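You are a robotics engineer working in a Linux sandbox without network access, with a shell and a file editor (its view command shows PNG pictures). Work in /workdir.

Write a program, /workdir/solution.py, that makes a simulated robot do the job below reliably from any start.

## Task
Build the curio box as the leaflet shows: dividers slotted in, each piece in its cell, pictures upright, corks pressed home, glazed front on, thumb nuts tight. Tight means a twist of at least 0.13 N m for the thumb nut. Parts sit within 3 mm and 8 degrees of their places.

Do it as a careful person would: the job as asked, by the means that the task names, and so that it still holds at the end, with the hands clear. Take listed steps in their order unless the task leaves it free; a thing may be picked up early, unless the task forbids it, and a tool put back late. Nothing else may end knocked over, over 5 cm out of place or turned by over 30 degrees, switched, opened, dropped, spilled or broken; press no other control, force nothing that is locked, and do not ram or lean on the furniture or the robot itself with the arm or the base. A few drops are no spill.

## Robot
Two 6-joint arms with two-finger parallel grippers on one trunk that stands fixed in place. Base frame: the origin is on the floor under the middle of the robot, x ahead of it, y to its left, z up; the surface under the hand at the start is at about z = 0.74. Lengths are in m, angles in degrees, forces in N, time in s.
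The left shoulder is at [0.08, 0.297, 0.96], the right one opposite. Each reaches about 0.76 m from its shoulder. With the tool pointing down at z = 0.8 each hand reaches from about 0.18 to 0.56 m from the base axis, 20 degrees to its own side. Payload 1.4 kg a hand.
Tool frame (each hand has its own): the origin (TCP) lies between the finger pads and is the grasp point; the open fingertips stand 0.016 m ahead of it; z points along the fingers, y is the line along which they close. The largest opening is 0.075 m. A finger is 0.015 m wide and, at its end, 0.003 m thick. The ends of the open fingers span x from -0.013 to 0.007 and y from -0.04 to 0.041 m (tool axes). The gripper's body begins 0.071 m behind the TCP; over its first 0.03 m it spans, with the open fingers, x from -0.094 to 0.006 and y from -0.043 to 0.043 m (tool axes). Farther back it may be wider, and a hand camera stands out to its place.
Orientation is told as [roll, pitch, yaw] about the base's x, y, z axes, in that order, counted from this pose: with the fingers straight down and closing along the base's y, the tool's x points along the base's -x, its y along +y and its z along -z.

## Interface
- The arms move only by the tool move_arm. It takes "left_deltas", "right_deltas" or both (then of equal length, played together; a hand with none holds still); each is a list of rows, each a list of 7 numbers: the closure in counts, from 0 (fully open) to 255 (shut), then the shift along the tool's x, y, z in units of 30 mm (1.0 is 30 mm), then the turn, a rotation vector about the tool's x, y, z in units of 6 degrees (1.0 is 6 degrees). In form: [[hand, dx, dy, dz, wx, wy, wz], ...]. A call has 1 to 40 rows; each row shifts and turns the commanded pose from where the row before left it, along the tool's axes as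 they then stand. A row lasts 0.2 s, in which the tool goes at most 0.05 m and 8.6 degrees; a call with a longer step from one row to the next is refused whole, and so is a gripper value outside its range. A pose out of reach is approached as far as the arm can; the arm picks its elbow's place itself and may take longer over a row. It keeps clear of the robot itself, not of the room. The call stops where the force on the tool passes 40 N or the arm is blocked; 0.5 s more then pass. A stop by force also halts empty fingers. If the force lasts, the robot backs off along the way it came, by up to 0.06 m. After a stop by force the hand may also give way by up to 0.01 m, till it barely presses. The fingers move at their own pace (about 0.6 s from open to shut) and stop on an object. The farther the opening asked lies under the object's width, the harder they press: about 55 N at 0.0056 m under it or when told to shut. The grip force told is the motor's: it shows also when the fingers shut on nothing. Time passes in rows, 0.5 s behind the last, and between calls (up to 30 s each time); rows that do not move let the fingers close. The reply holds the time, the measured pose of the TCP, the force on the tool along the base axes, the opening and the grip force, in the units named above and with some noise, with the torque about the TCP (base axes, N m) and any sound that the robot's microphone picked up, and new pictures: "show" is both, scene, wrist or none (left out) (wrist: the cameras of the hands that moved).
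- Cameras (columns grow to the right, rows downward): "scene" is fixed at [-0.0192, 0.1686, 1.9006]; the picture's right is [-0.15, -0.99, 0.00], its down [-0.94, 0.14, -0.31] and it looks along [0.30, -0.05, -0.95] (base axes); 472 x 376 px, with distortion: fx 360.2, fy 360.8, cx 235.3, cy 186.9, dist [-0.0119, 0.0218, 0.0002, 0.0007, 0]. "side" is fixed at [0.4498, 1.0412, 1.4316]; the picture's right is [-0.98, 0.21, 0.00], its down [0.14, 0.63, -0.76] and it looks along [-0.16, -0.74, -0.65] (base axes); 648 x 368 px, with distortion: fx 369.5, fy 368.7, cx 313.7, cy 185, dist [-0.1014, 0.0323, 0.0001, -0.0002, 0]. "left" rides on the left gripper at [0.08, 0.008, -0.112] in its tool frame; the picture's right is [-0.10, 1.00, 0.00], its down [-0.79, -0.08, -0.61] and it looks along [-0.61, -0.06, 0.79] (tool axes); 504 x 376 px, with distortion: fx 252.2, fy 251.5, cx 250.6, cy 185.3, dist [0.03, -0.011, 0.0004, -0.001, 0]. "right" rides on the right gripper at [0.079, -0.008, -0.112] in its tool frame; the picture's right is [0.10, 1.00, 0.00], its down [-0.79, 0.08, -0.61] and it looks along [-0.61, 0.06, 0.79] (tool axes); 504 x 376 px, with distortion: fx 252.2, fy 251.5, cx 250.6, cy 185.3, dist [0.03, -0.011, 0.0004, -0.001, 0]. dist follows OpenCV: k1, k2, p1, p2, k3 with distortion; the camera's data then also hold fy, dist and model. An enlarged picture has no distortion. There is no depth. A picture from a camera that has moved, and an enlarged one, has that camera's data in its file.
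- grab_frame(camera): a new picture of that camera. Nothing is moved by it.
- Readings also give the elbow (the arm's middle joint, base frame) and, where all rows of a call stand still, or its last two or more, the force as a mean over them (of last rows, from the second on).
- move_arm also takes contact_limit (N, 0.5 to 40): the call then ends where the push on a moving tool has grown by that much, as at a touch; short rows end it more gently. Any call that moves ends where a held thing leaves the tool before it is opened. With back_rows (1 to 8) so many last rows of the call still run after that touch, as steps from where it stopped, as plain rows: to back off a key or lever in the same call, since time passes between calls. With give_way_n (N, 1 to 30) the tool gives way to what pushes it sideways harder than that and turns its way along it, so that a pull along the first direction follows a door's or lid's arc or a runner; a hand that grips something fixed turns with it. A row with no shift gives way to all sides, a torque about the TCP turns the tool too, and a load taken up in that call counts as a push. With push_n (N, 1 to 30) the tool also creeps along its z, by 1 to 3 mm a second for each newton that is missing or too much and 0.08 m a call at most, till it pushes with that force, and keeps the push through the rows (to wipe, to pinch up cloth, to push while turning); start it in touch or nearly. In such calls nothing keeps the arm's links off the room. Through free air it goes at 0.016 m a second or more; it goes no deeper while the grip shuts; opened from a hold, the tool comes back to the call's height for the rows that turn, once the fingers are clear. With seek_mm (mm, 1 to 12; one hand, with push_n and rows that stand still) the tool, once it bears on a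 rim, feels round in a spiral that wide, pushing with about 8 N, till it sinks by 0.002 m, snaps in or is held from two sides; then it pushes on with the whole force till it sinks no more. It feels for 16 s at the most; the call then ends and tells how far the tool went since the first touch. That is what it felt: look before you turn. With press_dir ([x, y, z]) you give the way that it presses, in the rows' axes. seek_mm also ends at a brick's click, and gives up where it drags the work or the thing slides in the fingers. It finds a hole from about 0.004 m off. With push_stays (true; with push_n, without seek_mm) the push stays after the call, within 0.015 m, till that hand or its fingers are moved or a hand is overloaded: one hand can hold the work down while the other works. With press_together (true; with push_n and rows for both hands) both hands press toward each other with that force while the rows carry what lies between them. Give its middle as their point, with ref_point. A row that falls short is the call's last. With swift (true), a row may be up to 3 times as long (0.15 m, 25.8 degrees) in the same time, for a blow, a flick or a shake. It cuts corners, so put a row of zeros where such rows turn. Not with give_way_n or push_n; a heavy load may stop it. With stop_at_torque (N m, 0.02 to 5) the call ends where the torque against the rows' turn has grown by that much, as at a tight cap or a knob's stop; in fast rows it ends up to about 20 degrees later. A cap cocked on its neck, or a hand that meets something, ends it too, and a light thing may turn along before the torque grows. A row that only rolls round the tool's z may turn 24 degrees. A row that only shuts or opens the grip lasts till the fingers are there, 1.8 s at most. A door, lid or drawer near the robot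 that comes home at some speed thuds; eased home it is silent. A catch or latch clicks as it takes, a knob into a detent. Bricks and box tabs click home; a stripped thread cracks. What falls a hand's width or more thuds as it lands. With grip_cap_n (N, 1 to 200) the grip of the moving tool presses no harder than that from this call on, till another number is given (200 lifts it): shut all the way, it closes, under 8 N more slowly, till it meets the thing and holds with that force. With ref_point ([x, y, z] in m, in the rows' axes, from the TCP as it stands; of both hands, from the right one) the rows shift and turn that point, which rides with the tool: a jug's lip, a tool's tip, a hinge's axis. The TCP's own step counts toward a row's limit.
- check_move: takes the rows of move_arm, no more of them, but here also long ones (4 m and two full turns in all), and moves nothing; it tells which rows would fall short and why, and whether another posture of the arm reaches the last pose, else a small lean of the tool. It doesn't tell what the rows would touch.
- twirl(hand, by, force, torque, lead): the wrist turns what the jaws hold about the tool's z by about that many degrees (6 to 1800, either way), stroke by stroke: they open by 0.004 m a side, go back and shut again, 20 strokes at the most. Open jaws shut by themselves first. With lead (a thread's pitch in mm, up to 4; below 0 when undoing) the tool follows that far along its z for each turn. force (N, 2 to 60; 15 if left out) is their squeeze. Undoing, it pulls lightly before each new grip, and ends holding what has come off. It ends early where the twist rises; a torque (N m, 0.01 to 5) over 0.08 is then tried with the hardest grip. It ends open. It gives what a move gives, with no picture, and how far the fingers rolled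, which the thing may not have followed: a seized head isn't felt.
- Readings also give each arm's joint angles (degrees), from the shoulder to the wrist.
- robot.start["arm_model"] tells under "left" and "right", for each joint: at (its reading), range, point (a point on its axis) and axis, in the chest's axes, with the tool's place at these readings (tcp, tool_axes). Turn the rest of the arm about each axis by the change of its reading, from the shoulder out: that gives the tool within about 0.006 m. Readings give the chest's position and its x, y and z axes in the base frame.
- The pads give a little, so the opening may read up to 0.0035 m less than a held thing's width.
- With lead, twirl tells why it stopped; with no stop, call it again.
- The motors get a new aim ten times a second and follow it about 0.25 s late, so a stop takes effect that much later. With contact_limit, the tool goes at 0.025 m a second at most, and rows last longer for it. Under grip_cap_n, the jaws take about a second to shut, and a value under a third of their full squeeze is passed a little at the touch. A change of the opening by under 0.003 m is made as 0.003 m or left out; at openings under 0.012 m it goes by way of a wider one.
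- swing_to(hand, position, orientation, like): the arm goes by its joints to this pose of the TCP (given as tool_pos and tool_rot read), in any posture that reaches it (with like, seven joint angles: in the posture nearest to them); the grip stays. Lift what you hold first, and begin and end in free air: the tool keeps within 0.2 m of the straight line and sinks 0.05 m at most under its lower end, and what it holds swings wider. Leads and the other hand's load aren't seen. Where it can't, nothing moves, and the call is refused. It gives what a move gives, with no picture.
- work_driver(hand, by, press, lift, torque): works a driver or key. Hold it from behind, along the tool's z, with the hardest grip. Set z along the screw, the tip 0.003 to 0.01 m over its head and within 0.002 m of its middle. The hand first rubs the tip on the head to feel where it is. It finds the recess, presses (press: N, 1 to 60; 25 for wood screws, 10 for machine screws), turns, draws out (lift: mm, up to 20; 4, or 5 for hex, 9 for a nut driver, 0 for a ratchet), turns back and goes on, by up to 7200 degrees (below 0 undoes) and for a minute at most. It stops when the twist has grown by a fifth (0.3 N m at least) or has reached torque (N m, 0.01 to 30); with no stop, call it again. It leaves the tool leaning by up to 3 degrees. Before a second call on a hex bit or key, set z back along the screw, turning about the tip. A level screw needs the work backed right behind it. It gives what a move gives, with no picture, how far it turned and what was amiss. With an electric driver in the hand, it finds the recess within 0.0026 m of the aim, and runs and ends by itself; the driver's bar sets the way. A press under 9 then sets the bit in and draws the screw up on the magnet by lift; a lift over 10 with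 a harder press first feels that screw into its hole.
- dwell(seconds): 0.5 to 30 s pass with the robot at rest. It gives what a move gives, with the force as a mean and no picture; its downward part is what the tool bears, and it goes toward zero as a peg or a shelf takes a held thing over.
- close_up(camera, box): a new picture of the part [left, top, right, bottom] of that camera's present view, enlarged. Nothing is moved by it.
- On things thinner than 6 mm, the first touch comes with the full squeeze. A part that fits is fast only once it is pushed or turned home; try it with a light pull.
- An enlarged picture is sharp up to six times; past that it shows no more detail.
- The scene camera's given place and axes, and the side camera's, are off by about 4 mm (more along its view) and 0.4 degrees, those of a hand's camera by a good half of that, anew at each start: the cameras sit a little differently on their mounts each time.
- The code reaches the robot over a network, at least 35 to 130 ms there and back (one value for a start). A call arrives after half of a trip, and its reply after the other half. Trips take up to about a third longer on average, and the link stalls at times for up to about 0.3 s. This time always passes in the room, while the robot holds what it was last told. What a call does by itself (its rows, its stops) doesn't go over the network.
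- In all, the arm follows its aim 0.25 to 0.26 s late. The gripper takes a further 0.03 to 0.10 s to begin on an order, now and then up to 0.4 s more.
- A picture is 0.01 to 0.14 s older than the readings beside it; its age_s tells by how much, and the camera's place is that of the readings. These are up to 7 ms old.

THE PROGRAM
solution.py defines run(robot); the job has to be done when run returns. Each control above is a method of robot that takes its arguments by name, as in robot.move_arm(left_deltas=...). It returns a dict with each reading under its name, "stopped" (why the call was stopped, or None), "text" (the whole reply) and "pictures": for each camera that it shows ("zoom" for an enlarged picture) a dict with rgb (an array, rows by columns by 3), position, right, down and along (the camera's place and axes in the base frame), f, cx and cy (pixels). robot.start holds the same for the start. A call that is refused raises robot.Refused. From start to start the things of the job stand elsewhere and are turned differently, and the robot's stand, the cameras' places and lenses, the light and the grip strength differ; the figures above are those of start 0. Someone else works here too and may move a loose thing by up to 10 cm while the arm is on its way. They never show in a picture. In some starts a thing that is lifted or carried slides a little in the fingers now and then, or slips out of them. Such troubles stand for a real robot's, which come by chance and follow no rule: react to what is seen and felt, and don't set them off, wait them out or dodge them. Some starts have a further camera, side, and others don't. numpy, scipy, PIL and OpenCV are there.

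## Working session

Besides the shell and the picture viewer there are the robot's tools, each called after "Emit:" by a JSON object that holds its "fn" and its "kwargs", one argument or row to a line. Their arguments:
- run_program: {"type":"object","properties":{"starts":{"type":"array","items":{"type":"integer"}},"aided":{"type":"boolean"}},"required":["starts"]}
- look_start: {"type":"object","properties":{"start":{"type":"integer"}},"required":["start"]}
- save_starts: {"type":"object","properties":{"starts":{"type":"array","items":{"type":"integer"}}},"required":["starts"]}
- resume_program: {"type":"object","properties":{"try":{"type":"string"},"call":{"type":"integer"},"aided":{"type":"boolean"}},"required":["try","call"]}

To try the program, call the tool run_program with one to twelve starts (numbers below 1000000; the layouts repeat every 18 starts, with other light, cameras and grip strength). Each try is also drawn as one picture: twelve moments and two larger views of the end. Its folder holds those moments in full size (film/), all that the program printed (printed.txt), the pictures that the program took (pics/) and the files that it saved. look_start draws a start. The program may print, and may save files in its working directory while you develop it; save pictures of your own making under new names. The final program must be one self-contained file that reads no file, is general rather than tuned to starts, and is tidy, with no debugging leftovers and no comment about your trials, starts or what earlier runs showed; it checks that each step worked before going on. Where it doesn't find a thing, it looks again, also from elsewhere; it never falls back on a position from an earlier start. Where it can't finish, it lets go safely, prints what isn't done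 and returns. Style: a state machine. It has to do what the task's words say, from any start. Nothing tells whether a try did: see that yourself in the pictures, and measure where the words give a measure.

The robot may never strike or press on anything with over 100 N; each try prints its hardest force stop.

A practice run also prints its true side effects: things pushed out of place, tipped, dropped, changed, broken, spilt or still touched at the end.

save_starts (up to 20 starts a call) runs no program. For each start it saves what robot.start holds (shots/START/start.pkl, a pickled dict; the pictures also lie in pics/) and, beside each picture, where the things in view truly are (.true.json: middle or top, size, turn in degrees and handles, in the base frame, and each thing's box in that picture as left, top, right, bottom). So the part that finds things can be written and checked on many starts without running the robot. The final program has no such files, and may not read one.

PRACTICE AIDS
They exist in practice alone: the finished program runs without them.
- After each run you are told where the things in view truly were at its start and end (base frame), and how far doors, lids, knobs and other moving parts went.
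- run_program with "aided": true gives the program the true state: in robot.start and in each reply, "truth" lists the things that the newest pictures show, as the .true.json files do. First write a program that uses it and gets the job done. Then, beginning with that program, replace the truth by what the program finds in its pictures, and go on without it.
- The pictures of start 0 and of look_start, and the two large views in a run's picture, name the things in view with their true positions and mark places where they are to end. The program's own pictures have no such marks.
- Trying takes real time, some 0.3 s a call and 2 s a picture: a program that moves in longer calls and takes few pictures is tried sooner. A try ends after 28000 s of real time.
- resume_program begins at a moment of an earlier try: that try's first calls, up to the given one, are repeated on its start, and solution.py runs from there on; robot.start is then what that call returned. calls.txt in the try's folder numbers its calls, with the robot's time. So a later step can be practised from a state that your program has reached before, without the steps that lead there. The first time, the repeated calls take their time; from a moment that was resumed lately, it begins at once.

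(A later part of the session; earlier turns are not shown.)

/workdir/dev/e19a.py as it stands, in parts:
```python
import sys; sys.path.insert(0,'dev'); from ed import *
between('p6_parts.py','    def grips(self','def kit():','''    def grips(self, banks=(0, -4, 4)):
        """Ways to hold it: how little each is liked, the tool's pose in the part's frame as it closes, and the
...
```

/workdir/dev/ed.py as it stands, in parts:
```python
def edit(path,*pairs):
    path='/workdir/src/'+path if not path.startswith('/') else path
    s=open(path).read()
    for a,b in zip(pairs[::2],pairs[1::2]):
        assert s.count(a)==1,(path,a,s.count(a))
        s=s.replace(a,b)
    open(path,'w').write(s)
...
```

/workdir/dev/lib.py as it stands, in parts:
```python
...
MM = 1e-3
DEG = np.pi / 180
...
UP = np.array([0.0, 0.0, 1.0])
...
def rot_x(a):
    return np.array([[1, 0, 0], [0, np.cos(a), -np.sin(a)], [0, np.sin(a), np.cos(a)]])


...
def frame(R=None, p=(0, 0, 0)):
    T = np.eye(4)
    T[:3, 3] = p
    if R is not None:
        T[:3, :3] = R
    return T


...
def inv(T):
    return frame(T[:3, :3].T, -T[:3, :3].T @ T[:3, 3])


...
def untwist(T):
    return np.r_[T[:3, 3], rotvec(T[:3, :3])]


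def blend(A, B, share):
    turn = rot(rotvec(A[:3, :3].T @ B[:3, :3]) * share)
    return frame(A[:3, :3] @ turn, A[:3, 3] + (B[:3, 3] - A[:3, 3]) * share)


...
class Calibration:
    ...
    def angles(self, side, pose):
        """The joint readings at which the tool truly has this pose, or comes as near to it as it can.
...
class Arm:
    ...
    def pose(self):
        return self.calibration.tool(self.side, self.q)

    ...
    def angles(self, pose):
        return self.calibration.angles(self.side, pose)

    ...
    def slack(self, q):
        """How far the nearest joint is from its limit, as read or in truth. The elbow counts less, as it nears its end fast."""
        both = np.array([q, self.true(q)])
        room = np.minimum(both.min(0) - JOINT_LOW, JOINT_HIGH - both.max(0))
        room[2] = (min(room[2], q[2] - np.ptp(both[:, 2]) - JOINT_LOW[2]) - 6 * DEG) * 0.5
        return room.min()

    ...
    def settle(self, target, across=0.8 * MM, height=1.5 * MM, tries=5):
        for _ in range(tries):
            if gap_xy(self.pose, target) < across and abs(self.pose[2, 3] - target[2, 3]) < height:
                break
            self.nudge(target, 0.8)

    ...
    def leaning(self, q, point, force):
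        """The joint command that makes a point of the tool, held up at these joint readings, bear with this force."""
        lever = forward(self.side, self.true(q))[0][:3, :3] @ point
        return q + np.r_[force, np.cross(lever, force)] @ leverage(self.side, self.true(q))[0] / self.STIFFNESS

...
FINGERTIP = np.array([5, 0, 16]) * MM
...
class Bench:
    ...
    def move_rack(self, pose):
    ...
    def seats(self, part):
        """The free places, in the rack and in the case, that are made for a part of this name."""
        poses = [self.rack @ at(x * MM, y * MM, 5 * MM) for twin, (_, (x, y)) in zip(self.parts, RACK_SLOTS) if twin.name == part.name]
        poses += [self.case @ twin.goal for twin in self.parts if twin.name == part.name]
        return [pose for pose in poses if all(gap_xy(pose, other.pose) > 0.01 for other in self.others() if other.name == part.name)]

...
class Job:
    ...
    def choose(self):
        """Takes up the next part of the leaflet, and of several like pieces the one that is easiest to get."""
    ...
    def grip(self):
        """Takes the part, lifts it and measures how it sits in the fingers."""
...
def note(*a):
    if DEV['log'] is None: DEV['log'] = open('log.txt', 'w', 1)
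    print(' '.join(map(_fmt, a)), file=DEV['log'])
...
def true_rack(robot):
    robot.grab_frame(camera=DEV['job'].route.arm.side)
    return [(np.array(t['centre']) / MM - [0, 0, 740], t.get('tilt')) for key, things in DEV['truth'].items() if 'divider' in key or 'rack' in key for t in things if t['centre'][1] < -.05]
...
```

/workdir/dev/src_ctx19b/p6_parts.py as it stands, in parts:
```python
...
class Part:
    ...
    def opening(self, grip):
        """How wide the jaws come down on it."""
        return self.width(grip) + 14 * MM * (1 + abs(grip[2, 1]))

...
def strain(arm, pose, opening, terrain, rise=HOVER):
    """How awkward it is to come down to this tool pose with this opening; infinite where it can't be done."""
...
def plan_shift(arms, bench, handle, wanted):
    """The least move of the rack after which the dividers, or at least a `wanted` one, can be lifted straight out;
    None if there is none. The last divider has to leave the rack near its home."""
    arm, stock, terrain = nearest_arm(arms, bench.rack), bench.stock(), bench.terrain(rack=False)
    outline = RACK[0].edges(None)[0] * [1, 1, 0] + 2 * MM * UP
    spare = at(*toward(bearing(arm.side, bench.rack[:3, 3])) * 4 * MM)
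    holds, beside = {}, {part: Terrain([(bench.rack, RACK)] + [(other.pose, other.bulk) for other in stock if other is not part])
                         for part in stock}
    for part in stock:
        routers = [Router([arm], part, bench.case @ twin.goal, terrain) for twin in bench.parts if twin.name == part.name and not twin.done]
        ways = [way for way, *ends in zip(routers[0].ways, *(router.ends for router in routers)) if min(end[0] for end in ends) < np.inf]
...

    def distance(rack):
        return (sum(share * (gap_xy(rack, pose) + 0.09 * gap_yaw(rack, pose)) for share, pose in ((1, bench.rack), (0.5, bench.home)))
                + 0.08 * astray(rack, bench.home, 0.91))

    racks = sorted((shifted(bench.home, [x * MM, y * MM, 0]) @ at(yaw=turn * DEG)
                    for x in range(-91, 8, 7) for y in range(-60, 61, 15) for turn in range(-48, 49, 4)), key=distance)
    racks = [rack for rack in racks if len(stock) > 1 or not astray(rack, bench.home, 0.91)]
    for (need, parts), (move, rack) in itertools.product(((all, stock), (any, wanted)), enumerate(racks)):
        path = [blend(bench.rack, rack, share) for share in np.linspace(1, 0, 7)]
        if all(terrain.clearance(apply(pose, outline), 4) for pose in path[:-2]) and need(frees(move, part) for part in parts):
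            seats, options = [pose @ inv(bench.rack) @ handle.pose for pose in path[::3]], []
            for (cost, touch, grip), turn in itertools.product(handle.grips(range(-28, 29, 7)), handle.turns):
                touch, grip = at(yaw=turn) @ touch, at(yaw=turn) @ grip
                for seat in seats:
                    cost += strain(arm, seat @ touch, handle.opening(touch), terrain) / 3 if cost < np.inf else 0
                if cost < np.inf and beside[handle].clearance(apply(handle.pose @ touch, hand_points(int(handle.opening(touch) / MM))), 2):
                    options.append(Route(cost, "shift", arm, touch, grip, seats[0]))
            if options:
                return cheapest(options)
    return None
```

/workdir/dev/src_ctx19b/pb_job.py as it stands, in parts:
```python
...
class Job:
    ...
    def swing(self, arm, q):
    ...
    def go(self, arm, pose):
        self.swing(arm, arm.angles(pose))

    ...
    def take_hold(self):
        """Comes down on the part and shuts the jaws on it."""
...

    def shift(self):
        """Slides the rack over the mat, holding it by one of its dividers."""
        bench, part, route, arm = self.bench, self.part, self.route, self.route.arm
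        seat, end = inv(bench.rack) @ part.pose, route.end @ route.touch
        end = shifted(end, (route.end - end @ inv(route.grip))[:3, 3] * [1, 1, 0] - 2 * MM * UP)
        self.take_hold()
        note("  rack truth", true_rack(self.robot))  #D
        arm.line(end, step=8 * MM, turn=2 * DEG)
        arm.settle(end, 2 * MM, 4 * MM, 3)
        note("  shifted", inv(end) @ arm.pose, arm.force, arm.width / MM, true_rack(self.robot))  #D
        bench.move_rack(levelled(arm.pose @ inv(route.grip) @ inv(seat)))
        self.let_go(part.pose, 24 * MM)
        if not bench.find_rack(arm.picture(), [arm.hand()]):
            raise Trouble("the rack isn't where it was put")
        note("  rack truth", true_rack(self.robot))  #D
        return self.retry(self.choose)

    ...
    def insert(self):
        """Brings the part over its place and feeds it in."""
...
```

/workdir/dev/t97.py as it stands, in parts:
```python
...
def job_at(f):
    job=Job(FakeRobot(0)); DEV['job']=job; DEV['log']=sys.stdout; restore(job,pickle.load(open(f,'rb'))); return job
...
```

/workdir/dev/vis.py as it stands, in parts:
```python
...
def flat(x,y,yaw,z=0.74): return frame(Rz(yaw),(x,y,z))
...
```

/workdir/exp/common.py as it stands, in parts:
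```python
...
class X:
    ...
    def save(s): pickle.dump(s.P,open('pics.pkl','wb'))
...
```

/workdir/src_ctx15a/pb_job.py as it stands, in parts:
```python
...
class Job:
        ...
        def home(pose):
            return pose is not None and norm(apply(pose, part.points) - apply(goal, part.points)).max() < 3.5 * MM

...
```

```bash
cd /workdir && cp -r src dev/src_ctx20a && python3 - <<'E'
import sys; sys.path.insert(0,'dev')
from ed import *
s=open('src/pb_job.py').read()
a=s.index('    def shift(self):'); b=s.index('        bench.move_rack(levelled')
s=s[:a]+'''    def shift(self):
        """Slides the rack over the mat by one of its dividers, which it presses into its slot. A banked hand tips the rack,
        so it comes as upright as its reach allows before it lets go."""
        bench, part, route, arm = self.bench, self.part, self.route, self.route.arm
        seat, bank = inv(bench.rack) @ part.pose, untwist(route.touch @ inv(route.grip))[3]
        banked, *ends = (route.end @ frame(rot_x(angle)) @ route.grip for angle in np.linspace(bank, 0, 1 + int(abs(bank) / DEG)))
        self.take_hold()
        note("  rack truth", true_rack(self.robot))  #D
        path = [blend(arm.pose, banked, share) for share in np.linspace(0, 1, 26)]
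        path += itertools.takewhile(lambda end: arm.slack(arm.angles(end)) > 5 * DEG, ends)
        arm.swing(*(arm.leaning(arm.angles(pose), FINGERTIP, -4 * UP) for pose in path[:1] + path))
        note("  slid", len(path) - 26, inv(path[-1]) @ arm.pose, arm.force, true_rack(self.robot))  #D
        arm.settle(path[-1], 3 * MM, 5 * MM, 3)
        note("  shifted", inv(path[-1]) @ arm.pose, arm.force, arm.width / MM, true_rack(self.robot))  #D
'''+s[b:]
open('src/pb_job.py','w').write(s)
E
bash dev/build.sh; python3 dev/names.py | grep -v "unused local"; echo '{"max":120,"until":122}' > dev/config.json; cat runs/064_start2062/printed.txt 2>/dev/null | head -30; ls runs | tail -16
```

```text
unused globals ['run']
attrs? ['RUSAGE_SELF', '_asdict', '_replace', 'as_euler', 'as_rotvec', 'equations', 'format_exc', 'from_matrix', 'getrusage', 'grab_frame', 'group', 'lru_cache', 'move_arm', 'process_time', 'query', 'read', 'ru_maxrss', 'suppress', 'swing_to', 'vertices']
unused methods []
short divider: it doesn't go in
short divider: it doesn't go in
short divider: it doesn't go in
short divider: it doesn't go in
short divider: it doesn't go in
short divider: it doesn't go in
short divider: it doesn't go in
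short divider: it doesn't go in
short divider: it doesn't go in
short divider: it doesn't go in
short divider: it doesn't go in
short divider: it doesn't go in
short divider: it doesn't go in
cork: the jaws haven't shut on it
The curio box is built.
062_start2050
063_start2050
064_start2052
064_start2053
064_start2054
064_start2055
064_start2056
064_start2057
064_start2058
064_start2059
064_start2060
064_start2061
064_start2062
064_start2063
065_start2056
065_start2061
```

Emit:
{"fn": "run_program", "kwargs": {
  "starts": [2056,2061,2038,2043],
  "aided": true
}}

```text
start 2056: the program ran to its end; ended at 126 s after 71 calls; force stops 0; side effects: none; picture: runs/066_start2056/film.png
truly, at the start (base frame, m): black curio case middle [0.522, 0.135, 0.769], turned -89.0 degrees; long divider middle [0.713, -0.172, 0.762], turned -83.0 degrees; short divider middle [0.669, -0.097, 0.762], turned -83.0 degrees; short divider middle [0.689, -0.256, 0.762], turned -83.0 degrees; short divider middle [0.645, -0.181, 0.762], turned -83.0 degrees; red pigment jar middle [0.411, 0.155, 0.751], turned 84.0 degrees; blue pigment jar middle [0.357, -0.145, 0.751], turned 59.0 degrees; green pigment jar middle [0.551, -0.33, 0.751], turned -77.0 degrees; red cotton reel middle [0.403, -0.264, 0.755], turned -17.0 degrees; black cotton reel middle [0.538, -0.231, 0.755], turned -163.0 degrees; fish picture block middle [0.496, -0.063, 0.753], turned -65.0 degrees; bee picture block middle [0.786, -0.138, 0.753], turned 161.0 degrees; watch picture block middle [0.494, -0.153, 0.753], turned 55.0 degrees; glazed front middle [0.478, 0.522, 0.753], turned -91.0 degrees; cork stopper middle [0.559, -0.185, 0.748], turned -151.0 degrees; cork stopper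 middle [0.4, -0.059, 0.748], turned 110.0 degrees
truly, at the end (base frame, m): black curio case middle [0.522, 0.135, 0.769], turned -89.0 degrees; long divider middle [0.699, -0.195, 0.763], turned -119.0 degrees; short divider middle [0.711, -0.11, 0.763], turned -119.0 degrees; short divider middle [0.634, -0.25, 0.763], turned -119.0 degrees; short divider middle [0.641, -0.163, 0.762], turned -119.0 degrees; red pigment jar middle [0.411, 0.155, 0.751], turned 84.0 degrees; blue pigment jar middle [0.357, -0.145, 0.751], turned 59.0 degrees; green pigment jar middle [0.551, -0.33, 0.751], turned -77.0 degrees; red cotton reel middle [0.403, -0.264, 0.755], turned -17.0 degrees; black cotton reel middle [0.538, -0.231, 0.755], turned -163.0 degrees; fish picture block middle [0.496, -0.063, 0.753], turned -65.0 degrees; bee picture block middle [0.786, -0.138, 0.753], turned 161.0 degrees; watch picture block middle [0.494, -0.153, 0.753], turned 55.0 degrees; glazed front middle [0.478, 0.522, 0.753], turned -91.0 degrees; cork stopper middle [0.559, -0.185, 0.748], turned -151.0 degrees; cork stopper middle [0.4, -0.059, 0.748], turned 110.0 degrees
short divider: the rack isn't where it was put

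start 2061: the program ran to its end; ended at 123 s after 68 calls; force stops 0; side effects: none; picture: runs/066_start2061/film.png
truly, at the start (base frame, m): black curio case middle [0.481, 0.041, 0.769], turned -93.0 degrees; long divider middle [0.67, -0.317, 0.762], turned -82.0 degrees; short divider middle [0.626, -0.243, 0.762], turned -82.0 degrees; short divider middle [0.647, -0.401, 0.762], turned -82.0 degrees; short divider middle [0.603, -0.326, 0.762], turned -82.0 degrees; red pigment jar middle [0.435, -0.22, 0.751], turned 112.0 degrees; blue pigment jar middle [0.375, -0.282, 0.751], turned -143.0 degrees; green pigment jar middle [0.38, -0.457, 0.751], turned 46.0 degrees; red cotton reel middle [0.319, -0.386, 0.755], turned 46.0 degrees; black cotton reel middle [0.516, -0.352, 0.755], turned -49.0 degrees; fish picture block middle [0.356, -0.158, 0.753], turned -43.0 degrees; bee picture block middle [0.382, -0.372, 0.753], turned -117.0 degrees; watch picture block middle [0.353, -0.075, 0.753], turned 0.0 degrees; glazed front middle [0.44, 0.357, 0.753], turned -94.0 degrees; cork stopper middle [0.484, -0.188, 0.748], turned 72.0 degrees; cork stopper middle [0.354, 0.002, 0.748], turned -158.0 degrees
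truly, at the end (base frame, m): black curio case middle [0.481, 0.041, 0.769], turned -93.0 degrees; long divider middle [0.663, -0.34, 0.762], turned -122.0 degrees; short divider middle [0.675, -0.255, 0.762], turned -121.0 degrees; short divider middle [0.592, -0.39, 0.762], turned -122.0 degrees; short divider middle [0.605, -0.304, 0.762], turned -122.0 degrees; red pigment jar middle [0.435, -0.22, 0.751], turned 112.0 degrees; blue pigment jar middle [0.375, -0.282, 0.751], turned -143.0 degrees; green pigment jar middle [0.38, -0.457, 0.751], turned 46.0 degrees; red cotton reel middle [0.319, -0.386, 0.755], turned 46.0 degrees; black cotton reel middle [0.516, -0.352, 0.755], turned -49.0 degrees; fish picture block middle [0.356, -0.158, 0.753], turned -43.0 degrees; bee picture block middle [0.382, -0.372, 0.753], turned -117.0 degrees; watch picture block middle [0.353, -0.075, 0.753], turned 0.0 degrees; glazed front middle [0.44, 0.357, 0.753], turned -94.0 degrees; cork stopper middle [0.484, -0.188, 0.748], turned 72.0 degrees; cork stopper middle [0.354, 0.002, 0.748], turned -158.0 degrees

start 2038: the program ran to its end; ended at 123 s after 76 calls; force stops 0; side effects: none; picture: runs/066_start2038/film.png
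truly, at the start (base frame, m): black curio case middle [0.522, 0.135, 0.769], turned -89.0 degrees; long divider middle [0.713, -0.172, 0.762], turned -83.0 degrees; short divider middle [0.669, -0.097, 0.762], turned -83.0 degrees; short divider middle [0.689, -0.256, 0.762], turned -83.0 degrees; short divider middle [0.645, -0.181, 0.762], turned -83.0 degrees; red pigment jar middle [0.411, 0.155, 0.751], turned 84.0 degrees; blue pigment jar middle [0.357, -0.145, 0.751], turned 59.0 degrees; green pigment jar middle [0.551, -0.33, 0.751], turned -77.0 degrees; red cotton reel middle [0.403, -0.264, 0.755], turned -17.0 degrees; black cotton reel middle [0.539, -0.231, 0.755], turned -162.0 degrees; fish picture block middle [0.496, -0.063, 0.753], turned -65.0 degrees; bee picture block middle [0.786, -0.137, 0.753], turned 161.0 degrees; watch picture block middle [0.494, -0.152, 0.753], turned 55.0 degrees; glazed front middle [0.478, 0.522, 0.753], turned -91.0 degrees; cork stopper middle [0.559, -0.184, 0.748], turned -151.0 degrees; cork stopper middle [0.4, -0.058, 0.748], turned 110.0 degrees
truly, at the end (base frame, m): black curio case middle [0.522, 0.135, 0.769], turned -89.0 degrees; long divider middle [0.7, -0.195, 0.762], turned -118.0 degrees; short divider middle [0.708, -0.108, 0.762], turned -118.0 degrees; short divider middle [0.632, -0.249, 0.762], turned -118.0 degrees; short divider middle [0.641, -0.162, 0.762], turned -118.0 degrees; red pigment jar middle [0.411, 0.155, 0.751], turned 84.0 degrees; blue pigment jar middle [0.357, -0.145, 0.751], turned 59.0 degrees; green pigment jar middle [0.551, -0.33, 0.751], turned -77.0 degrees; red cotton reel middle [0.403, -0.264, 0.755], turned -17.0 degrees; black cotton reel middle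 [0.539, -0.231, 0.755], turned -162.0 degrees; fish picture block middle [0.496, -0.063, 0.753], turned -65.0 degrees; bee picture block middle [0.786, -0.137, 0.753], turned 161.0 degrees; watch picture block middle [0.494, -0.152, 0.753], turned 55.0 degrees; glazed front middle [0.478, 0.522, 0.753], turned -91.0 degrees; cork stopper middle [0.559, -0.184, 0.748], turned -151.0 degrees; cork stopper middle [0.4, -0.058, 0.748], turned 110.0 degrees

start 2043: the program ran to its end; ended at 129 s after 71 calls; force stops 0; side effects: none; picture: runs/066_start2043/film.png
truly, at the start (base frame, m): black curio case middle [0.481, 0.041, 0.769], turned -93.0 degrees; long divider middle [0.67, -0.317, 0.762], turned -82.0 degrees; short divider middle [0.626, -0.243, 0.762], turned -82.0 degrees; short divider middle [0.647, -0.401, 0.762], turned -82.0 degrees; short divider middle [0.603, -0.326, 0.762], turned -82.0 degrees; red pigment jar middle [0.435, -0.22, 0.751], turned 112.0 degrees; blue pigment jar middle [0.375, -0.282, 0.751], turned -143.0 degrees; green pigment jar middle [0.38, -0.457, 0.751], turned 46.0 degrees; red cotton reel middle [0.319, -0.386, 0.755], turned 46.0 degrees; black cotton reel middle [0.516, -0.352, 0.755], turned -49.0 degrees; fish picture block middle [0.356, -0.158, 0.753], turned -43.0 degrees; bee picture block middle [0.382, -0.372, 0.753], turned -117.0 degrees; watch picture block middle [0.353, -0.075, 0.753], turned 0.0 degrees; glazed front middle [0.44, 0.357, 0.753], turned -94.0 degrees; cork stopper middle [0.484, -0.188, 0.748], turned 72.0 degrees; cork stopper middle [0.354, 0.002, 0.748], turned -158.0 degrees
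truly, at the end (base frame, m): black curio case middle [0.481, 0.041, 0.769], turned -93.0 degrees; long divider middle [0.666, -0.343, 0.762], turned -125.0 degrees; short divider middle [0.683, -0.259, 0.762], turned -125.0 degrees; short divider middle [0.592, -0.389, 0.762], turned -125.0 degrees; short divider middle [0.61, -0.304, 0.762], turned -125.0 degrees; red pigment jar middle [0.435, -0.22, 0.751], turned 112.0 degrees; blue pigment jar middle [0.375, -0.282, 0.751], turned -143.0 degrees; green pigment jar middle [0.38, -0.457, 0.751], turned 46.0 degrees; red cotton reel middle [0.319, -0.386, 0.755], turned 46.0 degrees; black cotton reel middle [0.516, -0.352, 0.755], turned -49.0 degrees; fish picture block middle [0.356, -0.158, 0.753], turned -43.0 degrees; bee picture block middle [0.382, -0.372, 0.753], turned -117.0 degrees; watch picture block middle [0.353, -0.075, 0.753], turned 0.0 degrees; glazed front middle [0.44, 0.357, 0.753], turned -94.0 degrees; cork stopper middle [0.484, -0.188, 0.748], turned 72.0 degrees; cork stopper middle [0.354, 0.002, 0.748], turned -158.0 degrees
```

```bash
cd /workdir; for s in 2056 2061 2038 2043; do echo "--- $s"; grep -v -e kept -e "head pan" runs/066_start$s/log.txt | sed -n '/== choose/,$p' | head -24; done; grep -n "def find_rack" -A28 src/p8*.py
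```

```text
--- 2056
== choose long divider call 51 t 96 cpu 9 mem 255
  route [713.7 -168.7] None
  shift (12.41 [-0.9 -6.9 0.0 | 0.0 0.0 -36.0] -21.00)
== approach short divider call 52 t 96 cpu 15 mem 255
  rack (0.85) 273 [3.9 0.3 0.0 | 0.0 -0.0 0.3] home [3.9 0.3 0.0 | 0.0 -0.0 0.3]
  hover 0.97 73 [-0.0 -0.2 0.1 | 0.0 -0.0 -0.0]
== shift short divider call 55 t 106 cpu 15 mem 255
  at grip [-1.2 -0.5 -0.4 | 0.4 -0.0 -0.1] [3.0 -0.3 0.2]
  shut 2.20 51.20 [-1.1 6.0 -3.2 | -1.7 -0.0 0.7] [-1.7 0.5 1.7]
  rack truth (([708.0 -173.0 35.0] 17) ([665.0 -98.0 29.0] 15) ([684.0 -257.0 29.0] 17) ([641.0 -181.0 23.0] 18))
  slid 9 [5.2 -6.8 -0.4 | 1.2 1.3 -2.9] [-3.0 -2.3 2.4] (([705.0 -192.0 30.0] 12) ([708.0 -105.0 26.0] 12) ([641.0 -250.0 26.0] 12) ([643.0 -164.0 23.0] 14))
  shifted [2.6 -2.3 0.1 | 0.6 0.2 0.3] [-4.9 -4.0 4.4] 2.60 (([702.0 -193.0 27.0] 10) ([708.0 -106.0 25.0] 10) ([635.0 -248.0 25.0] 10) ([641.0 -162.0 23.0] 12))
  rack (0.32 0.29) 324 [2.9 -1.6 -0.0 | -0.0 -0.0 2.3] home [4.7 -8.9 -0.0 | -0.0 -0.0 -34.2]
TROUBLE short divider the rack isn't where it was put
== recover short divider call 71 t 126 cpu 15 mem 255
--- 2061
== choose long divider call 46 t 91 cpu 9 mem 237
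  route [667.4 -319.5] None
  shift (6.75 [-0.0 -0.0 0.0 | 0.0 0.0 -44.0] -7.00)
== approach short divider call 47 t 91 cpu 14 mem 237
  rack (0.86) 289 [1.1 1.7 0.0 | 0.0 -0.0 -0.2] home [1.1 1.7 0.0 | 0.0 -0.0 -0.2]
  hover 0.98 50 [-0.0 -0.4 0.0 | 0.0 -0.0 -0.1]
== shift short divider call 50 t 103 cpu 15 mem 237
  at grip [-0.5 -0.4 0.1 | 0.1 -0.1 0.2] [-3.1 0.7 0.2]
  shut 2.10 52.00 [-0.8 1.9 0.7 | -0.3 -0.0 0.2] [-11.5 0.9 1.3]
  rack truth (([671.0 -317.0 22.0] 0) ([627.0 -242.0 22.0] 0) ([648.0 -401.0 22.0] 0) ([602.0 -327.0 23.0] 6))
  slid 3 [2.3 -0.6 0.7 | -0.0 0.9 -3.1] [7.5 -1.6 3.5] (([663.0 -340.0 22.0] 0) ([675.0 -254.0 22.0] 0) ([592.0 -390.0 22.0] 0) ([604.0 -304.0 23.0] 4))
  shifted [2.3 -0.6 0.7 | -0.0 0.9 -3.1] [7.5 -1.6 3.5] 2.10 (([663.0 -340.0 22.0] 0) ([675.0 -254.0 22.0] 0) ([592.0 -390.0 22.0] 0) ([604.0 -304.0 23.0] 4))
  rack (0.75) 277 [1.2 -2.5 -0.0 | -0.0 -0.0 1.5] home [0.5 -2.9 -0.0 | -0.0 -0.0 -39.5]
  rack truth (([663.0 -340.0 22.0] 0) ([675.0 -255.0 22.0] 0) ([592.0 -390.0 22.0] 0) ([605.0 -304.0 22.0] 0))
== choose short divider call 64 t 119 cpu 15 mem 237
  route [660.0 -342.8] (8.33 insert right 48.00 40.42 -4.00 [479.8 37.7])
== approach long divider call 65 t 119 cpu 15 mem 237
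  rack (0.56) 418 [-4.6 -0.2 0.0 | -0.0 -0.0 0.0] home [-3.3 -0.1 0.0 | -0.0 -0.0 -39.4]
  hover 0.81 111 [-0.0 1.3 0.1 | -0.0 -0.0 0.0]
== grip long divider call 68 t 123 cpu 15 mem 237
--- 2038
== choose long divider call 52 t 90 cpu 9 mem 253
  route [711.5 -167.9] None
  shift (12.36 [-0.9 -6.9 0.0 | 0.0 0.0 -36.0] -21.00)
== approach short divider call 53 t 90 cpu 15 mem 253
  rack (0.84) 281 [4.8 0.4 0.0 | 0.0 -0.0 0.2] home [4.8 0.4 0.0 | 0.0 -0.0 0.2]
  hover 0.97 74 [-0.0 -0.0 0.1 | 0.0 -0.0 -0.1]
== shift short divider call 56 t 101 cpu 15 mem 253
  at grip [-0.5 -0.7 -0.6 | 0.2 -0.1 -0.1] [0.0 0.3 0.0]
  shut 2.20 50.60 [-1.3 6.0 -2.7 | -1.5 -0.2 0.9] [-1.5 0.7 2.8]
  rack truth (([708.0 -173.0 34.0] 16) ([665.0 -98.0 29.0] 16) ([685.0 -256.0 29.0] 13) ([641.0 -181.0 23.0] 18))
  slid 9 [6.4 -5.4 -0.2 | 0.9 1.6 -2.8] [-6.2 -2.8 2.8] (([703.0 -193.0 29.0] 12) ([706.0 -106.0 26.0] 12) ([640.0 -251.0 26.0] 12) ([642.0 -164.0 23.0] 13))
  shifted [2.8 -1.6 -0.1 | 0.4 0.5 0.4] [-0.5 -2.8 4.7] 2.40 (([700.0 -193.0 27.0] 10) ([706.0 -106.0 25.0] 10) ([634.0 -248.0 25.0] 10) ([639.0 -161.0 23.0] 12))
  rack (0.89) 283 [3.8 -0.6 -0.0 | -0.0 -0.0 1.4] home [5.8 -9.8 -0.0 | -0.0 0.0 -35.0]
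  rack truth (([700.0 -195.0 22.0] 0) ([708.0 -108.0 22.0] 0) ([632.0 -249.0 22.0] 0) ([641.0 -162.0 22.0] 0))
== choose short divider call 72 t 119 cpu 15 mem 253
  route [698.9 -195.0] (10.43 insert right 48.00 72.67 -4.00 [520.2 136.6])
== approach long divider call 73 t 119 cpu 15 mem 253
  rack (0.69) 396 [-3.5 -0.2 0.0 | -0.0 -0.0 -0.4] home [2.8 -7.9 0.0 | -0.0 -0.0 -35.5]
  hover 0.85 99 [0.1 0.4 0.0 | 0.0 -0.0 0.1]
== grip long divider call 76 t 123 cpu 16 mem 253
--- 2043
== choose long divider call 46 t 93 cpu 9 mem 237
  route [668.7 -321.3] None
  shift (6.86 [-0.0 0.0 0.0 | 0.0 0.0 -44.0] -7.00)
== approach short divider call 47 t 93 cpu 15 mem 237
  rack (0.83) 261 [-0.9 -0.2 0.0 | 0.0 -0.0 0.5] home [-0.9 -0.2 0.0 | 0.0 -0.0 0.5]
  hover 1.00 45 [-0.0 -0.6 0.0 | 0.0 0.0 -0.1]
== shift short divider call 50 t 105 cpu 15 mem 237
  at grip [-0.3 -0.8 -1.2 | -0.0 0.1 -0.1] [-6.5 -0.1 -0.6]
  shut 1.90 52.50 [-0.7 0.4 -1.7 | -0.0 0.1 -0.1] [-0.7 -0.7 -0.3]
  rack truth (([671.0 -317.0 22.0] 0) ([627.0 -242.0 22.0] 0) ([649.0 -401.0 22.0] 0) ([603.0 -326.0 23.0] 7))
  slid 3 [4.1 -2.7 -0.7 | 0.6 1.0 -3.4] [-2.7 -1.2 3.8] (([667.0 -342.0 22.0] 0) ([680.0 -257.0 22.0] 0) ([597.0 -392.0 22.0] 0) ([608.0 -306.0 23.0] 5))
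  shifted [0.7 -0.6 0.0 | -0.3 0.9 -0.2] [-10.7 -0.8 3.9] 2.20 (([666.0 -343.0 22.0] 0) ([683.0 -259.0 22.0] 0) ([593.0 -390.0 22.0] 0) ([609.0 -304.0 23.0] 3))
  rack (0.86) 233 [-0.0 -0.9 -0.0 | 0.0 0.0 1.8] home [1.0 -0.6 -0.0 | 0.0 0.0 -41.9]
  rack truth (([666.0 -343.0 22.0] 0) ([683.0 -259.0 22.0] 0) ([592.0 -389.0 22.0] 0) ([610.0 -304.0 22.0] 0))
== choose short divider call 71 t 128 cpu 15 mem 237
220:    def find_rack(self, picture, hiding):
221-        """Measures the rack in a picture of a hand's camera. Tells whether it shows it standing on the mat."""
222-        around = [self.rack @ at(x * MM, y * MM, 0, turn * DEG)
223-                  for x in (-14, 0, 14) for y in range(-18, 19, 6) for turn in range(-6, 7, 3)]
224-        fits = []
225-        for reach, variants in ((14, ()), (8, around)):
226-            if not fits or fits[0].score < 0.55:
227-                fits.append(Fit([picture], self.rack, self.rack_marks(), [TABLE, *hiding], [0.01, 0.01, 1e-4, 1e-3, 1e-3, 0.05],
228-                                reach=reach, variants=variants))
229-        fit = max(fits, key=lambda fit: fit.score)
230-        note("  rack", [fit.score for fit in fits], fit.count, inv(self.rack) @ fit.pose, "home", inv(self.home) @ fit.pose)  #D
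231-        keep("rack", picture, fit, [TABLE, *hiding], fit.score < 0.6)  #D
232-        if fit.score > 0.35:
233-            self.move_rack(levelled(fit.pose))
234-        return fit.score > 0.35
235-
236-    def guesses(self, arm, picture, part):
237-        """What may stand at a small part's place on the mat: the likeliest parts, one of a kind, with their poses."""
238-        here, best = levelled(part.pose), {}
239-        view = Overview([picture], here[:2, 3] + np.array([[-0.09], [0.09]]), [arm.hand(), (self.rack, RACK), (self.case, CASE)])
240-        for rival in {rival.name: rival for rival in self.parts + [part] if rival.small and not rival.placed}.values():
241-            if rival.kind == "block":
242-                drawn, pose = read_block(picture, here, rival.name, 17, range(-42, 43, 6))
243-                likeness = (drawn + view.match(pose, rival.solids, 3 * MM)[0]) / 2
244-            else:
245-                likeness, pose = view.match(here, rival.solids, 0.016)
246-            likeness += 0.03 * (rival is part) + 0.07 * (rival.kind == part.kind)
247-            if likeness > best.get(rival.kind, [0.55])[0]:
248-                best[rival.kind] = likeness, rival, pose
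```

```bash
cd /workdir && ls runs/066_start2056 runs/066_start2056/pics | tail -40; tail -18 runs/066_start2056/calls.txt | cut -c1-220
```

```text
023_left.json
023_left.png
027_left.json
027_left.png
030_left.json
030_left.png
033_left.json
033_left.png
035_left.json
035_left.png
038_left.json
038_left.png
041_left.json
041_left.png
047_right.json
047_right.png
051_right.json
051_right.png
054_right.json
054_right.png
057_right.json
057_right.png
059_right.json
059_right.png
062_right.json
062_right.png
065_right.json
065_right.png
066_scene.json
066_scene.png
070_right.json
070_right.png
077_right.json
077_right.png
080_right.json
080_right.png
084_right.json
084_right.png
088_right.json
088_right.png
54 106.4 s move_arm
55 106.6 s grab_frame
56 107.8 s move_arm
57 108.5 s move_arm
58 109.9 s move_arm
59 110.7 s move_arm
60 111.7 s move_arm
61 111.7 s grab_frame
62 120.0 s move_arm
63 120.0 s grab_frame
64 120.8 s move_arm
65 121.6 s move_arm
66 122.3 s move_arm
67 122.4 s grab_frame
68 123.2 s move_arm
69 124.1 s move_arm
70 125.9 s move_arm
71 126.0 s grab_frame
```

View /workdir/runs/066_start2056/film.png

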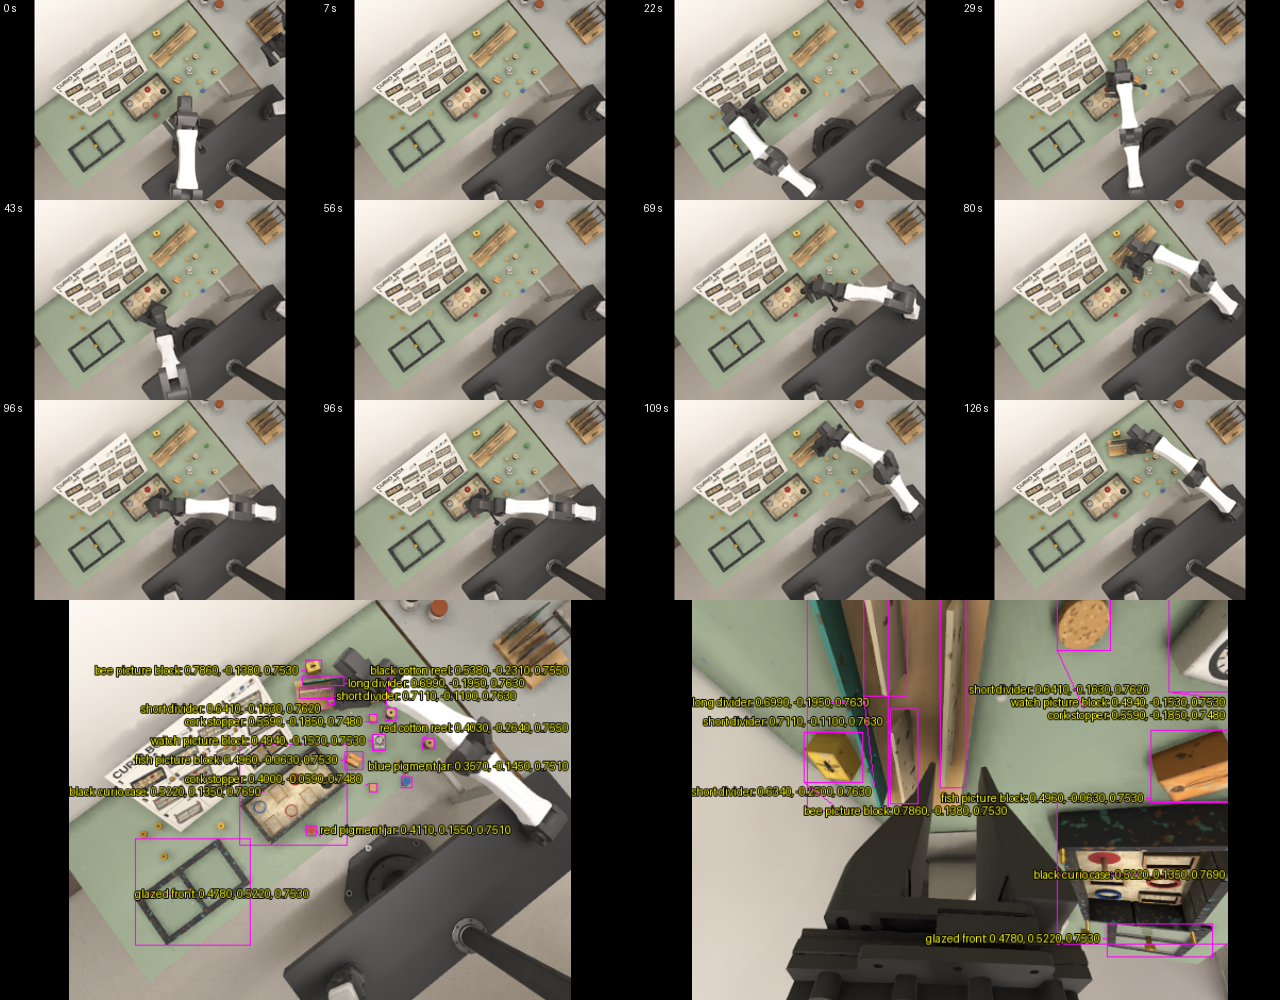

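```bash
cd /workdir && ls runs/066_start2056/ runs/066_start2056/kept 2>/dev/null | head -30; grep kept runs/066_start2056/log.txt | tail -3; python3 -c "
from PIL import Image
a=Image.open('runs/066_start2056/pics/088_right.png'); import glob
b=Image.open(sorted(glob.glob('runs/066_start2038/pics/*_right.png'))[-2])
print(sorted(glob.glob('runs/066_start2038/pics/*_right.png'))[-4:])
im=Image.new('RGB',(1008,376)); im.paste(a,(0,0)); im.paste(b,(504,0)); im.resize((1512,564)).save('dev/cmp.png')"; grep -n "def rack_marks" -A14 src/p8*.py
```

```text
runs/066_start2056/:
calls.txt
ck
film
film.png
k
log.txt
moves.txt
pics
printed.txt
solution.py
    kept k/0071_rack
['runs/066_start2038/pics/082_right.png', 'runs/066_start2038/pics/087_right.png', 'runs/066_start2038/pics/088_right.png', 'runs/066_start2038/pics/092_right.png']
52:    def rack_marks(self):
53-        """The rack with the dividers that are in it."""
54-        return RACK + [Posed(inv(self.rack) @ part.pose, solid) for part in self.stock() for solid in part.solids]
55-
56-    def move_case(self, pose):
57-        for part in self.others() if self.case is not None else ():
58-            if self.in_case(part.pose):
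59-                part.pose = pose @ inv(self.case) @ part.pose
60-        self.case = pose
61-
62-    def move_rack(self, pose):
63-        if self.rack is None:
64-            self.rack = self.home = pose
65-            for part, (_, (x, y)) in zip(self.parts, RACK_SLOTS):
66-                part.pose = pose @ at(x * MM, y * MM, 5 * MM)
```

View /workdir/dev/cmp.png

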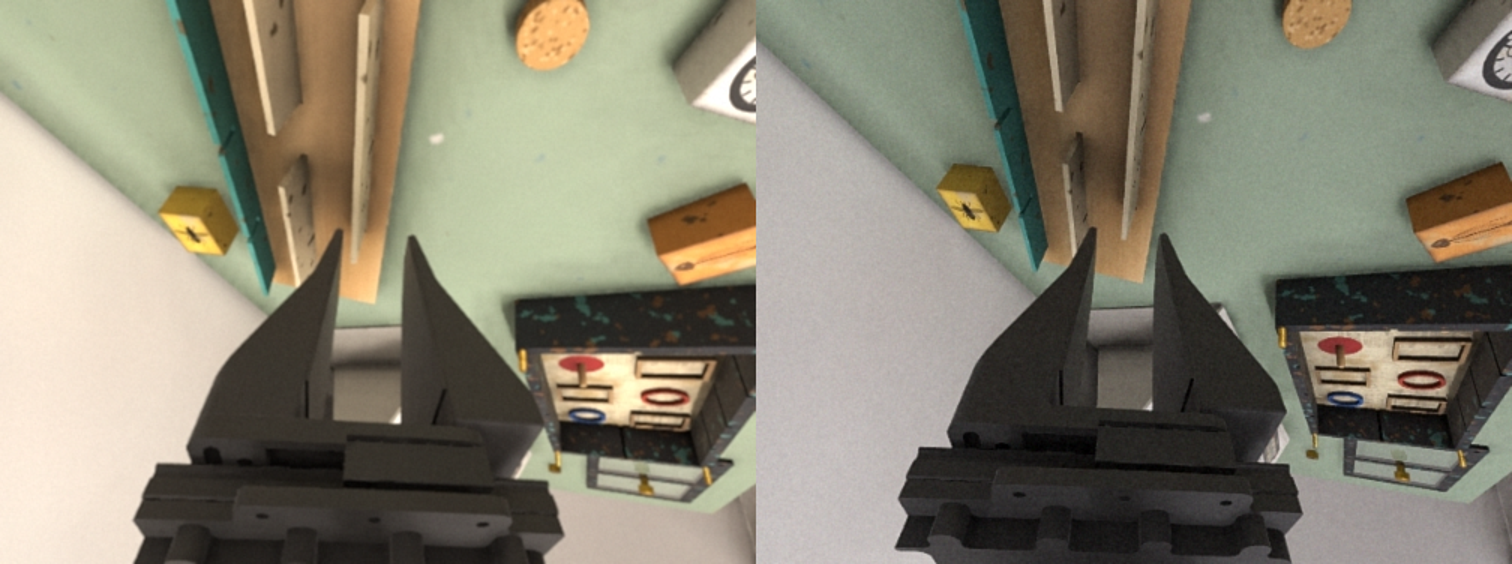

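```bash
cd /workdir && python3 - <<'E'
import sys; sys.path.insert(0,'dev')
from ed import *
edit('p6_parts.py','''    None if there is none. The last divider has to leave the rack near its home."""''','''    None if there is none. The last divider has to leave the rack near its home. Where it can be done, the move ends
    with the hand upright enough for the rack to lie flat."""''',
'''    for (need, parts), (move, rack) in itertools.product(((all, stock), (any, wanted)), enumerate(racks)):''',
'''    for (need, parts), tilt, (move, rack) in itertools.product(((all, stock), (any, wanted)), (4 * DEG, np.inf), enumerate(racks)):''',
'''                for seat in seats:
                    cost += strain(arm, seat @ touch, handle.opening(touch), terrain) / 3 if cost < np.inf else 0
''','''                upright = seats[0] @ frame(rot_x(np.clip(untwist(touch @ inv(grip))[3], -tilt, tilt))) @ grip
                cost = cost if arm.slack(arm.angles(upright)) > 5 * DEG else np.inf
                for seat in seats:
                    cost += strain(arm, seat @ touch, handle.opening(touch), terrain) / 3 if cost < np.inf else 0
''')
E
bash dev/build.sh; cat > dev/t121.py <<'E'
from t97 import *
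import time
fs=sys.argv[1:]
for f in fs:
    ck=sorted(glob.glob('/workdir/runs/'+f.split(':')[0]+'/ck/*.pkl')); sh=[i for i,c in enumerate(ck) if c.endswith('_shift.pkl')]
    for i in sh:
        j=max(k for k in range(i) if ck[k].endswith('_choose.pkl'))
        job=job_at(ck[j]); t=time.process_time(); print(ck[j][14:]); job.choose(); print('   cpu',round(time.process_time()-t,1))
E
cd dev; (timeout 200 python3 t121.py 066_start2056 066_start2061 060_start2035 060_start2028 2>&1 | grep -v route > /tmp/a.txt &  timeout 200 python3 t121.py 066_start2038 061_start2043 059_start2025 060_start2032 2>&1 | grep -v route > /tmp/b.txt; wait); cat /tmp/a.txt /tmp/b.txt
```

```text
066_start2056/ck/0051_choose.pkl
Traceback (most recent call last):
  File "/workdir/dev/t121.py", line 8, in <module>
    job=job_at(ck[j]); t=time.process_time(); print(ck[j][14:]); job.choose(); print('   cpu',round(time.process_time()-t,1))
                                                                 ~~~~~~~~~~^^
  File "/workdir/dev/lib.py", line 2377, in choose
    if not pieces or bench.disturbed():
                     ~~~~~~~~~~~~~~~^^
  File "/workdir/dev/lib.py", line 1665, in disturbed
    view = Overview([self.scene()], BENCH)
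                     ~~~~~~~~~~^^
  File "/workdir/dev/lib.py", line 1573, in scene
    picture = Picture(self.robot.grab_frame(camera=self.camera)["pictures"][self.camera])
                      ^^^^^^^^^^^^^^^^^^^^^
AttributeError: 'FakeRobot' object has no attribute 'grab_frame'
066_start2038/ck/0052_choose.pkl
Traceback (most recent call last):
  File "/workdir/dev/t121.py", line 8, in <module>
    job=job_at(ck[j]); t=time.process_time(); print(ck[j][14:]); job.choose(); print('   cpu',round(time.process_time()-t,1))
                                                                 ~~~~~~~~~~^^
  File "/workdir/dev/lib.py", line 2377, in choose
    if not pieces or bench.disturbed():
                     ~~~~~~~~~~~~~~~^^
  File "/workdir/dev/lib.py", line 1665, in disturbed
    view = Overview([self.scene()], BENCH)
                     ~~~~~~~~~~^^
  File "/workdir/dev/lib.py", line 1573, in scene
    picture = Picture(self.robot.grab_frame(camera=self.camera)["pictures"][self.camera])
                      ^^^^^^^^^^^^^^^^^^^^^
AttributeError: 'FakeRobot' object has no attribute 'grab_frame'
```

```bash
cd /workdir/dev && sed -i 's/job=job_at(ck\[j\]);/job=job_at(ck[j]); job.bench.disturbed=lambda: False;/' t121.py; (timeout 200 python3 t121.py 066_start2056 066_start2061 060_start2035 060_start2028 2>&1 | grep -v route > /tmp/a.txt &  timeout 200 python3 t121.py 066_start2038 061_start2043 059_start2025 060_start2032 2>&1 | grep -v route > /tmp/b.txt; wait); cat /tmp/a.txt /tmp/b.txt
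```

```text
066_start2056/ck/0051_choose.pkl
  shift (12.75 [-0.9 -6.9 0.0 | 0.0 0.0 -36.0] -21.00)
   cpu 6.4
066_start2061/ck/0046_choose.pkl
  shift (6.75 [-0.0 -0.0 0.0 | 0.0 0.0 -44.0] -7.00)
   cpu 5.3
060_start2035/ck/0052_choose.pkl
  shift (8.72 [3.2 -20.8 0.0 | 0.0 0.0 -24.0] -14.00)
   cpu 5.9
060_start2028/ck/0051_choose.pkl
  shift (5.48 [0.0 0.0 0.0 | 0.0 0.0 -24.0] -7.00)
   cpu 2.7
066_start2038/ck/0052_choose.pkl
  shift (12.54 [-0.9 -6.9 0.0 | 0.0 0.0 -36.0] -21.00)
   cpu 6.4
061_start2043/ck/0059_choose.pkl
  shift (6.30 [-0.9 -6.9 0.0 | 0.0 0.0 -40.0] -7.00)
   cpu 5.7
061_start2043/ck/0287_choose.pkl
  shift (3.72 [0.0 0.0 0.0 | -0.0 0.0 -24.0] 0.00)
   cpu 2.3
059_start2025/ck/0046_choose.pkl
  shift (8.92 [0.0 -0.0 0.0 | 0.0 0.0 -44.0] -14.00)
   cpu 5.3
059_start2025/ck/0275_choose.pkl
  shift (5.70 [1.0 6.9 0.0 | -0.0 -0.0 -24.0] -7.00)
   cpu 2.0
059_start2025/ck/0301_choose.pkl
  shift (6.07 [1.0 6.9 0.0 | -0.0 -0.0 -24.0] -7.00)
   cpu 2.0
060_start2032/ck/0057_choose.pkl
  shift (5.76 [-0.3 -21.0 0.0 | 0.0 0.0 24.0] 7.00)
   cpu 6.4
```

```bash
cd /workdir && sed -i 's/(4 \* DEG, np.inf), enumerate(racks)/(6 * DEG, np.inf), enumerate(racks)/' src/p6_parts.py && bash dev/build.sh && cd dev && cat >> t121.py <<'E'
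        r=job.route; arm=r.arm; bank=untwist(r.touch@inv(r.grip))[3]
        print('   lean',round(np.arccos(-r.grip[2,2])/DEG),'x',round(r.grip[0,3]/MM),'slack start',round(arm.slack(arm.angles(job.part.pose@r.touch))/DEG),[round(arm.slack(arm.angles(r.end@frame(rot_x(np.sign(bank)*b*DEG))@r.grip))/DEG) for b in (21,14,7,6,4,2,0)])
E
(timeout 200 python3 t121.py 066_start2056 066_start2061 060_start2035  2>&1 | grep -v route > /tmp/a.txt &  timeout 200 python3 t121.py 066_start2038  059_start2025  2>&1 | grep -v route > /tmp/b.txt; wait); cat /tmp/a.txt /tmp/b.txt
```

```text
066_start2056/ck/0051_choose.pkl
  shift (12.58 [-0.9 -6.9 0.0 | 0.0 0.0 -36.0] -21.00)
   cpu 6.3
   lean 30 x 5 slack start 15 [26, 20, 11, 10, 5, -1, -1]
066_start2061/ck/0046_choose.pkl
  shift (6.75 [-0.0 -0.0 0.0 | 0.0 0.0 -44.0] -7.00)
   cpu 5.3
   lean 10 x 18 slack start 11 [28, 22, 13, 11, 7, -1, -1]
060_start2035/ck/0052_choose.pkl
  shift (8.72 [3.2 -20.8 0.0 | 0.0 0.0 -24.0] -14.00)
   cpu 6.1
   lean 20 x 4 slack start 17 [32, 26, 18, 17, 14, 10, 6]
066_start2038/ck/0052_choose.pkl
  shift (12.54 [-0.9 -6.9 0.0 | 0.0 0.0 -36.0] -21.00)
   cpu 6.4
   lean 30 x 5 slack start 16 [26, 20, 12, 11, 7, -1, -1]
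059_start2025/ck/0046_choose.pkl
  shift (8.51 [0.0 -0.0 0.0 | 0.0 0.0 -44.0] -7.00)
   cpu 5.4
   lean 20 x -29 slack start 9 [26, 20, 10, 8, 2, -1, -1]
059_start2025/ck/0275_choose.pkl
  shift (5.70 [1.0 6.9 0.0 | -0.0 -0.0 -24.0] -7.00)
   cpu 2.2
   lean 30 x 5 slack start 21 [32, 25, 16, 14, 10, 4, -1]
059_start2025/ck/0301_choose.pkl
  shift (6.07 [1.0 6.9 0.0 | -0.0 -0.0 -24.0] -7.00)
   cpu 2.3
   lean 30 x 5 slack start 15 [32, 25, 16, 14, 10, 4, -1]
```

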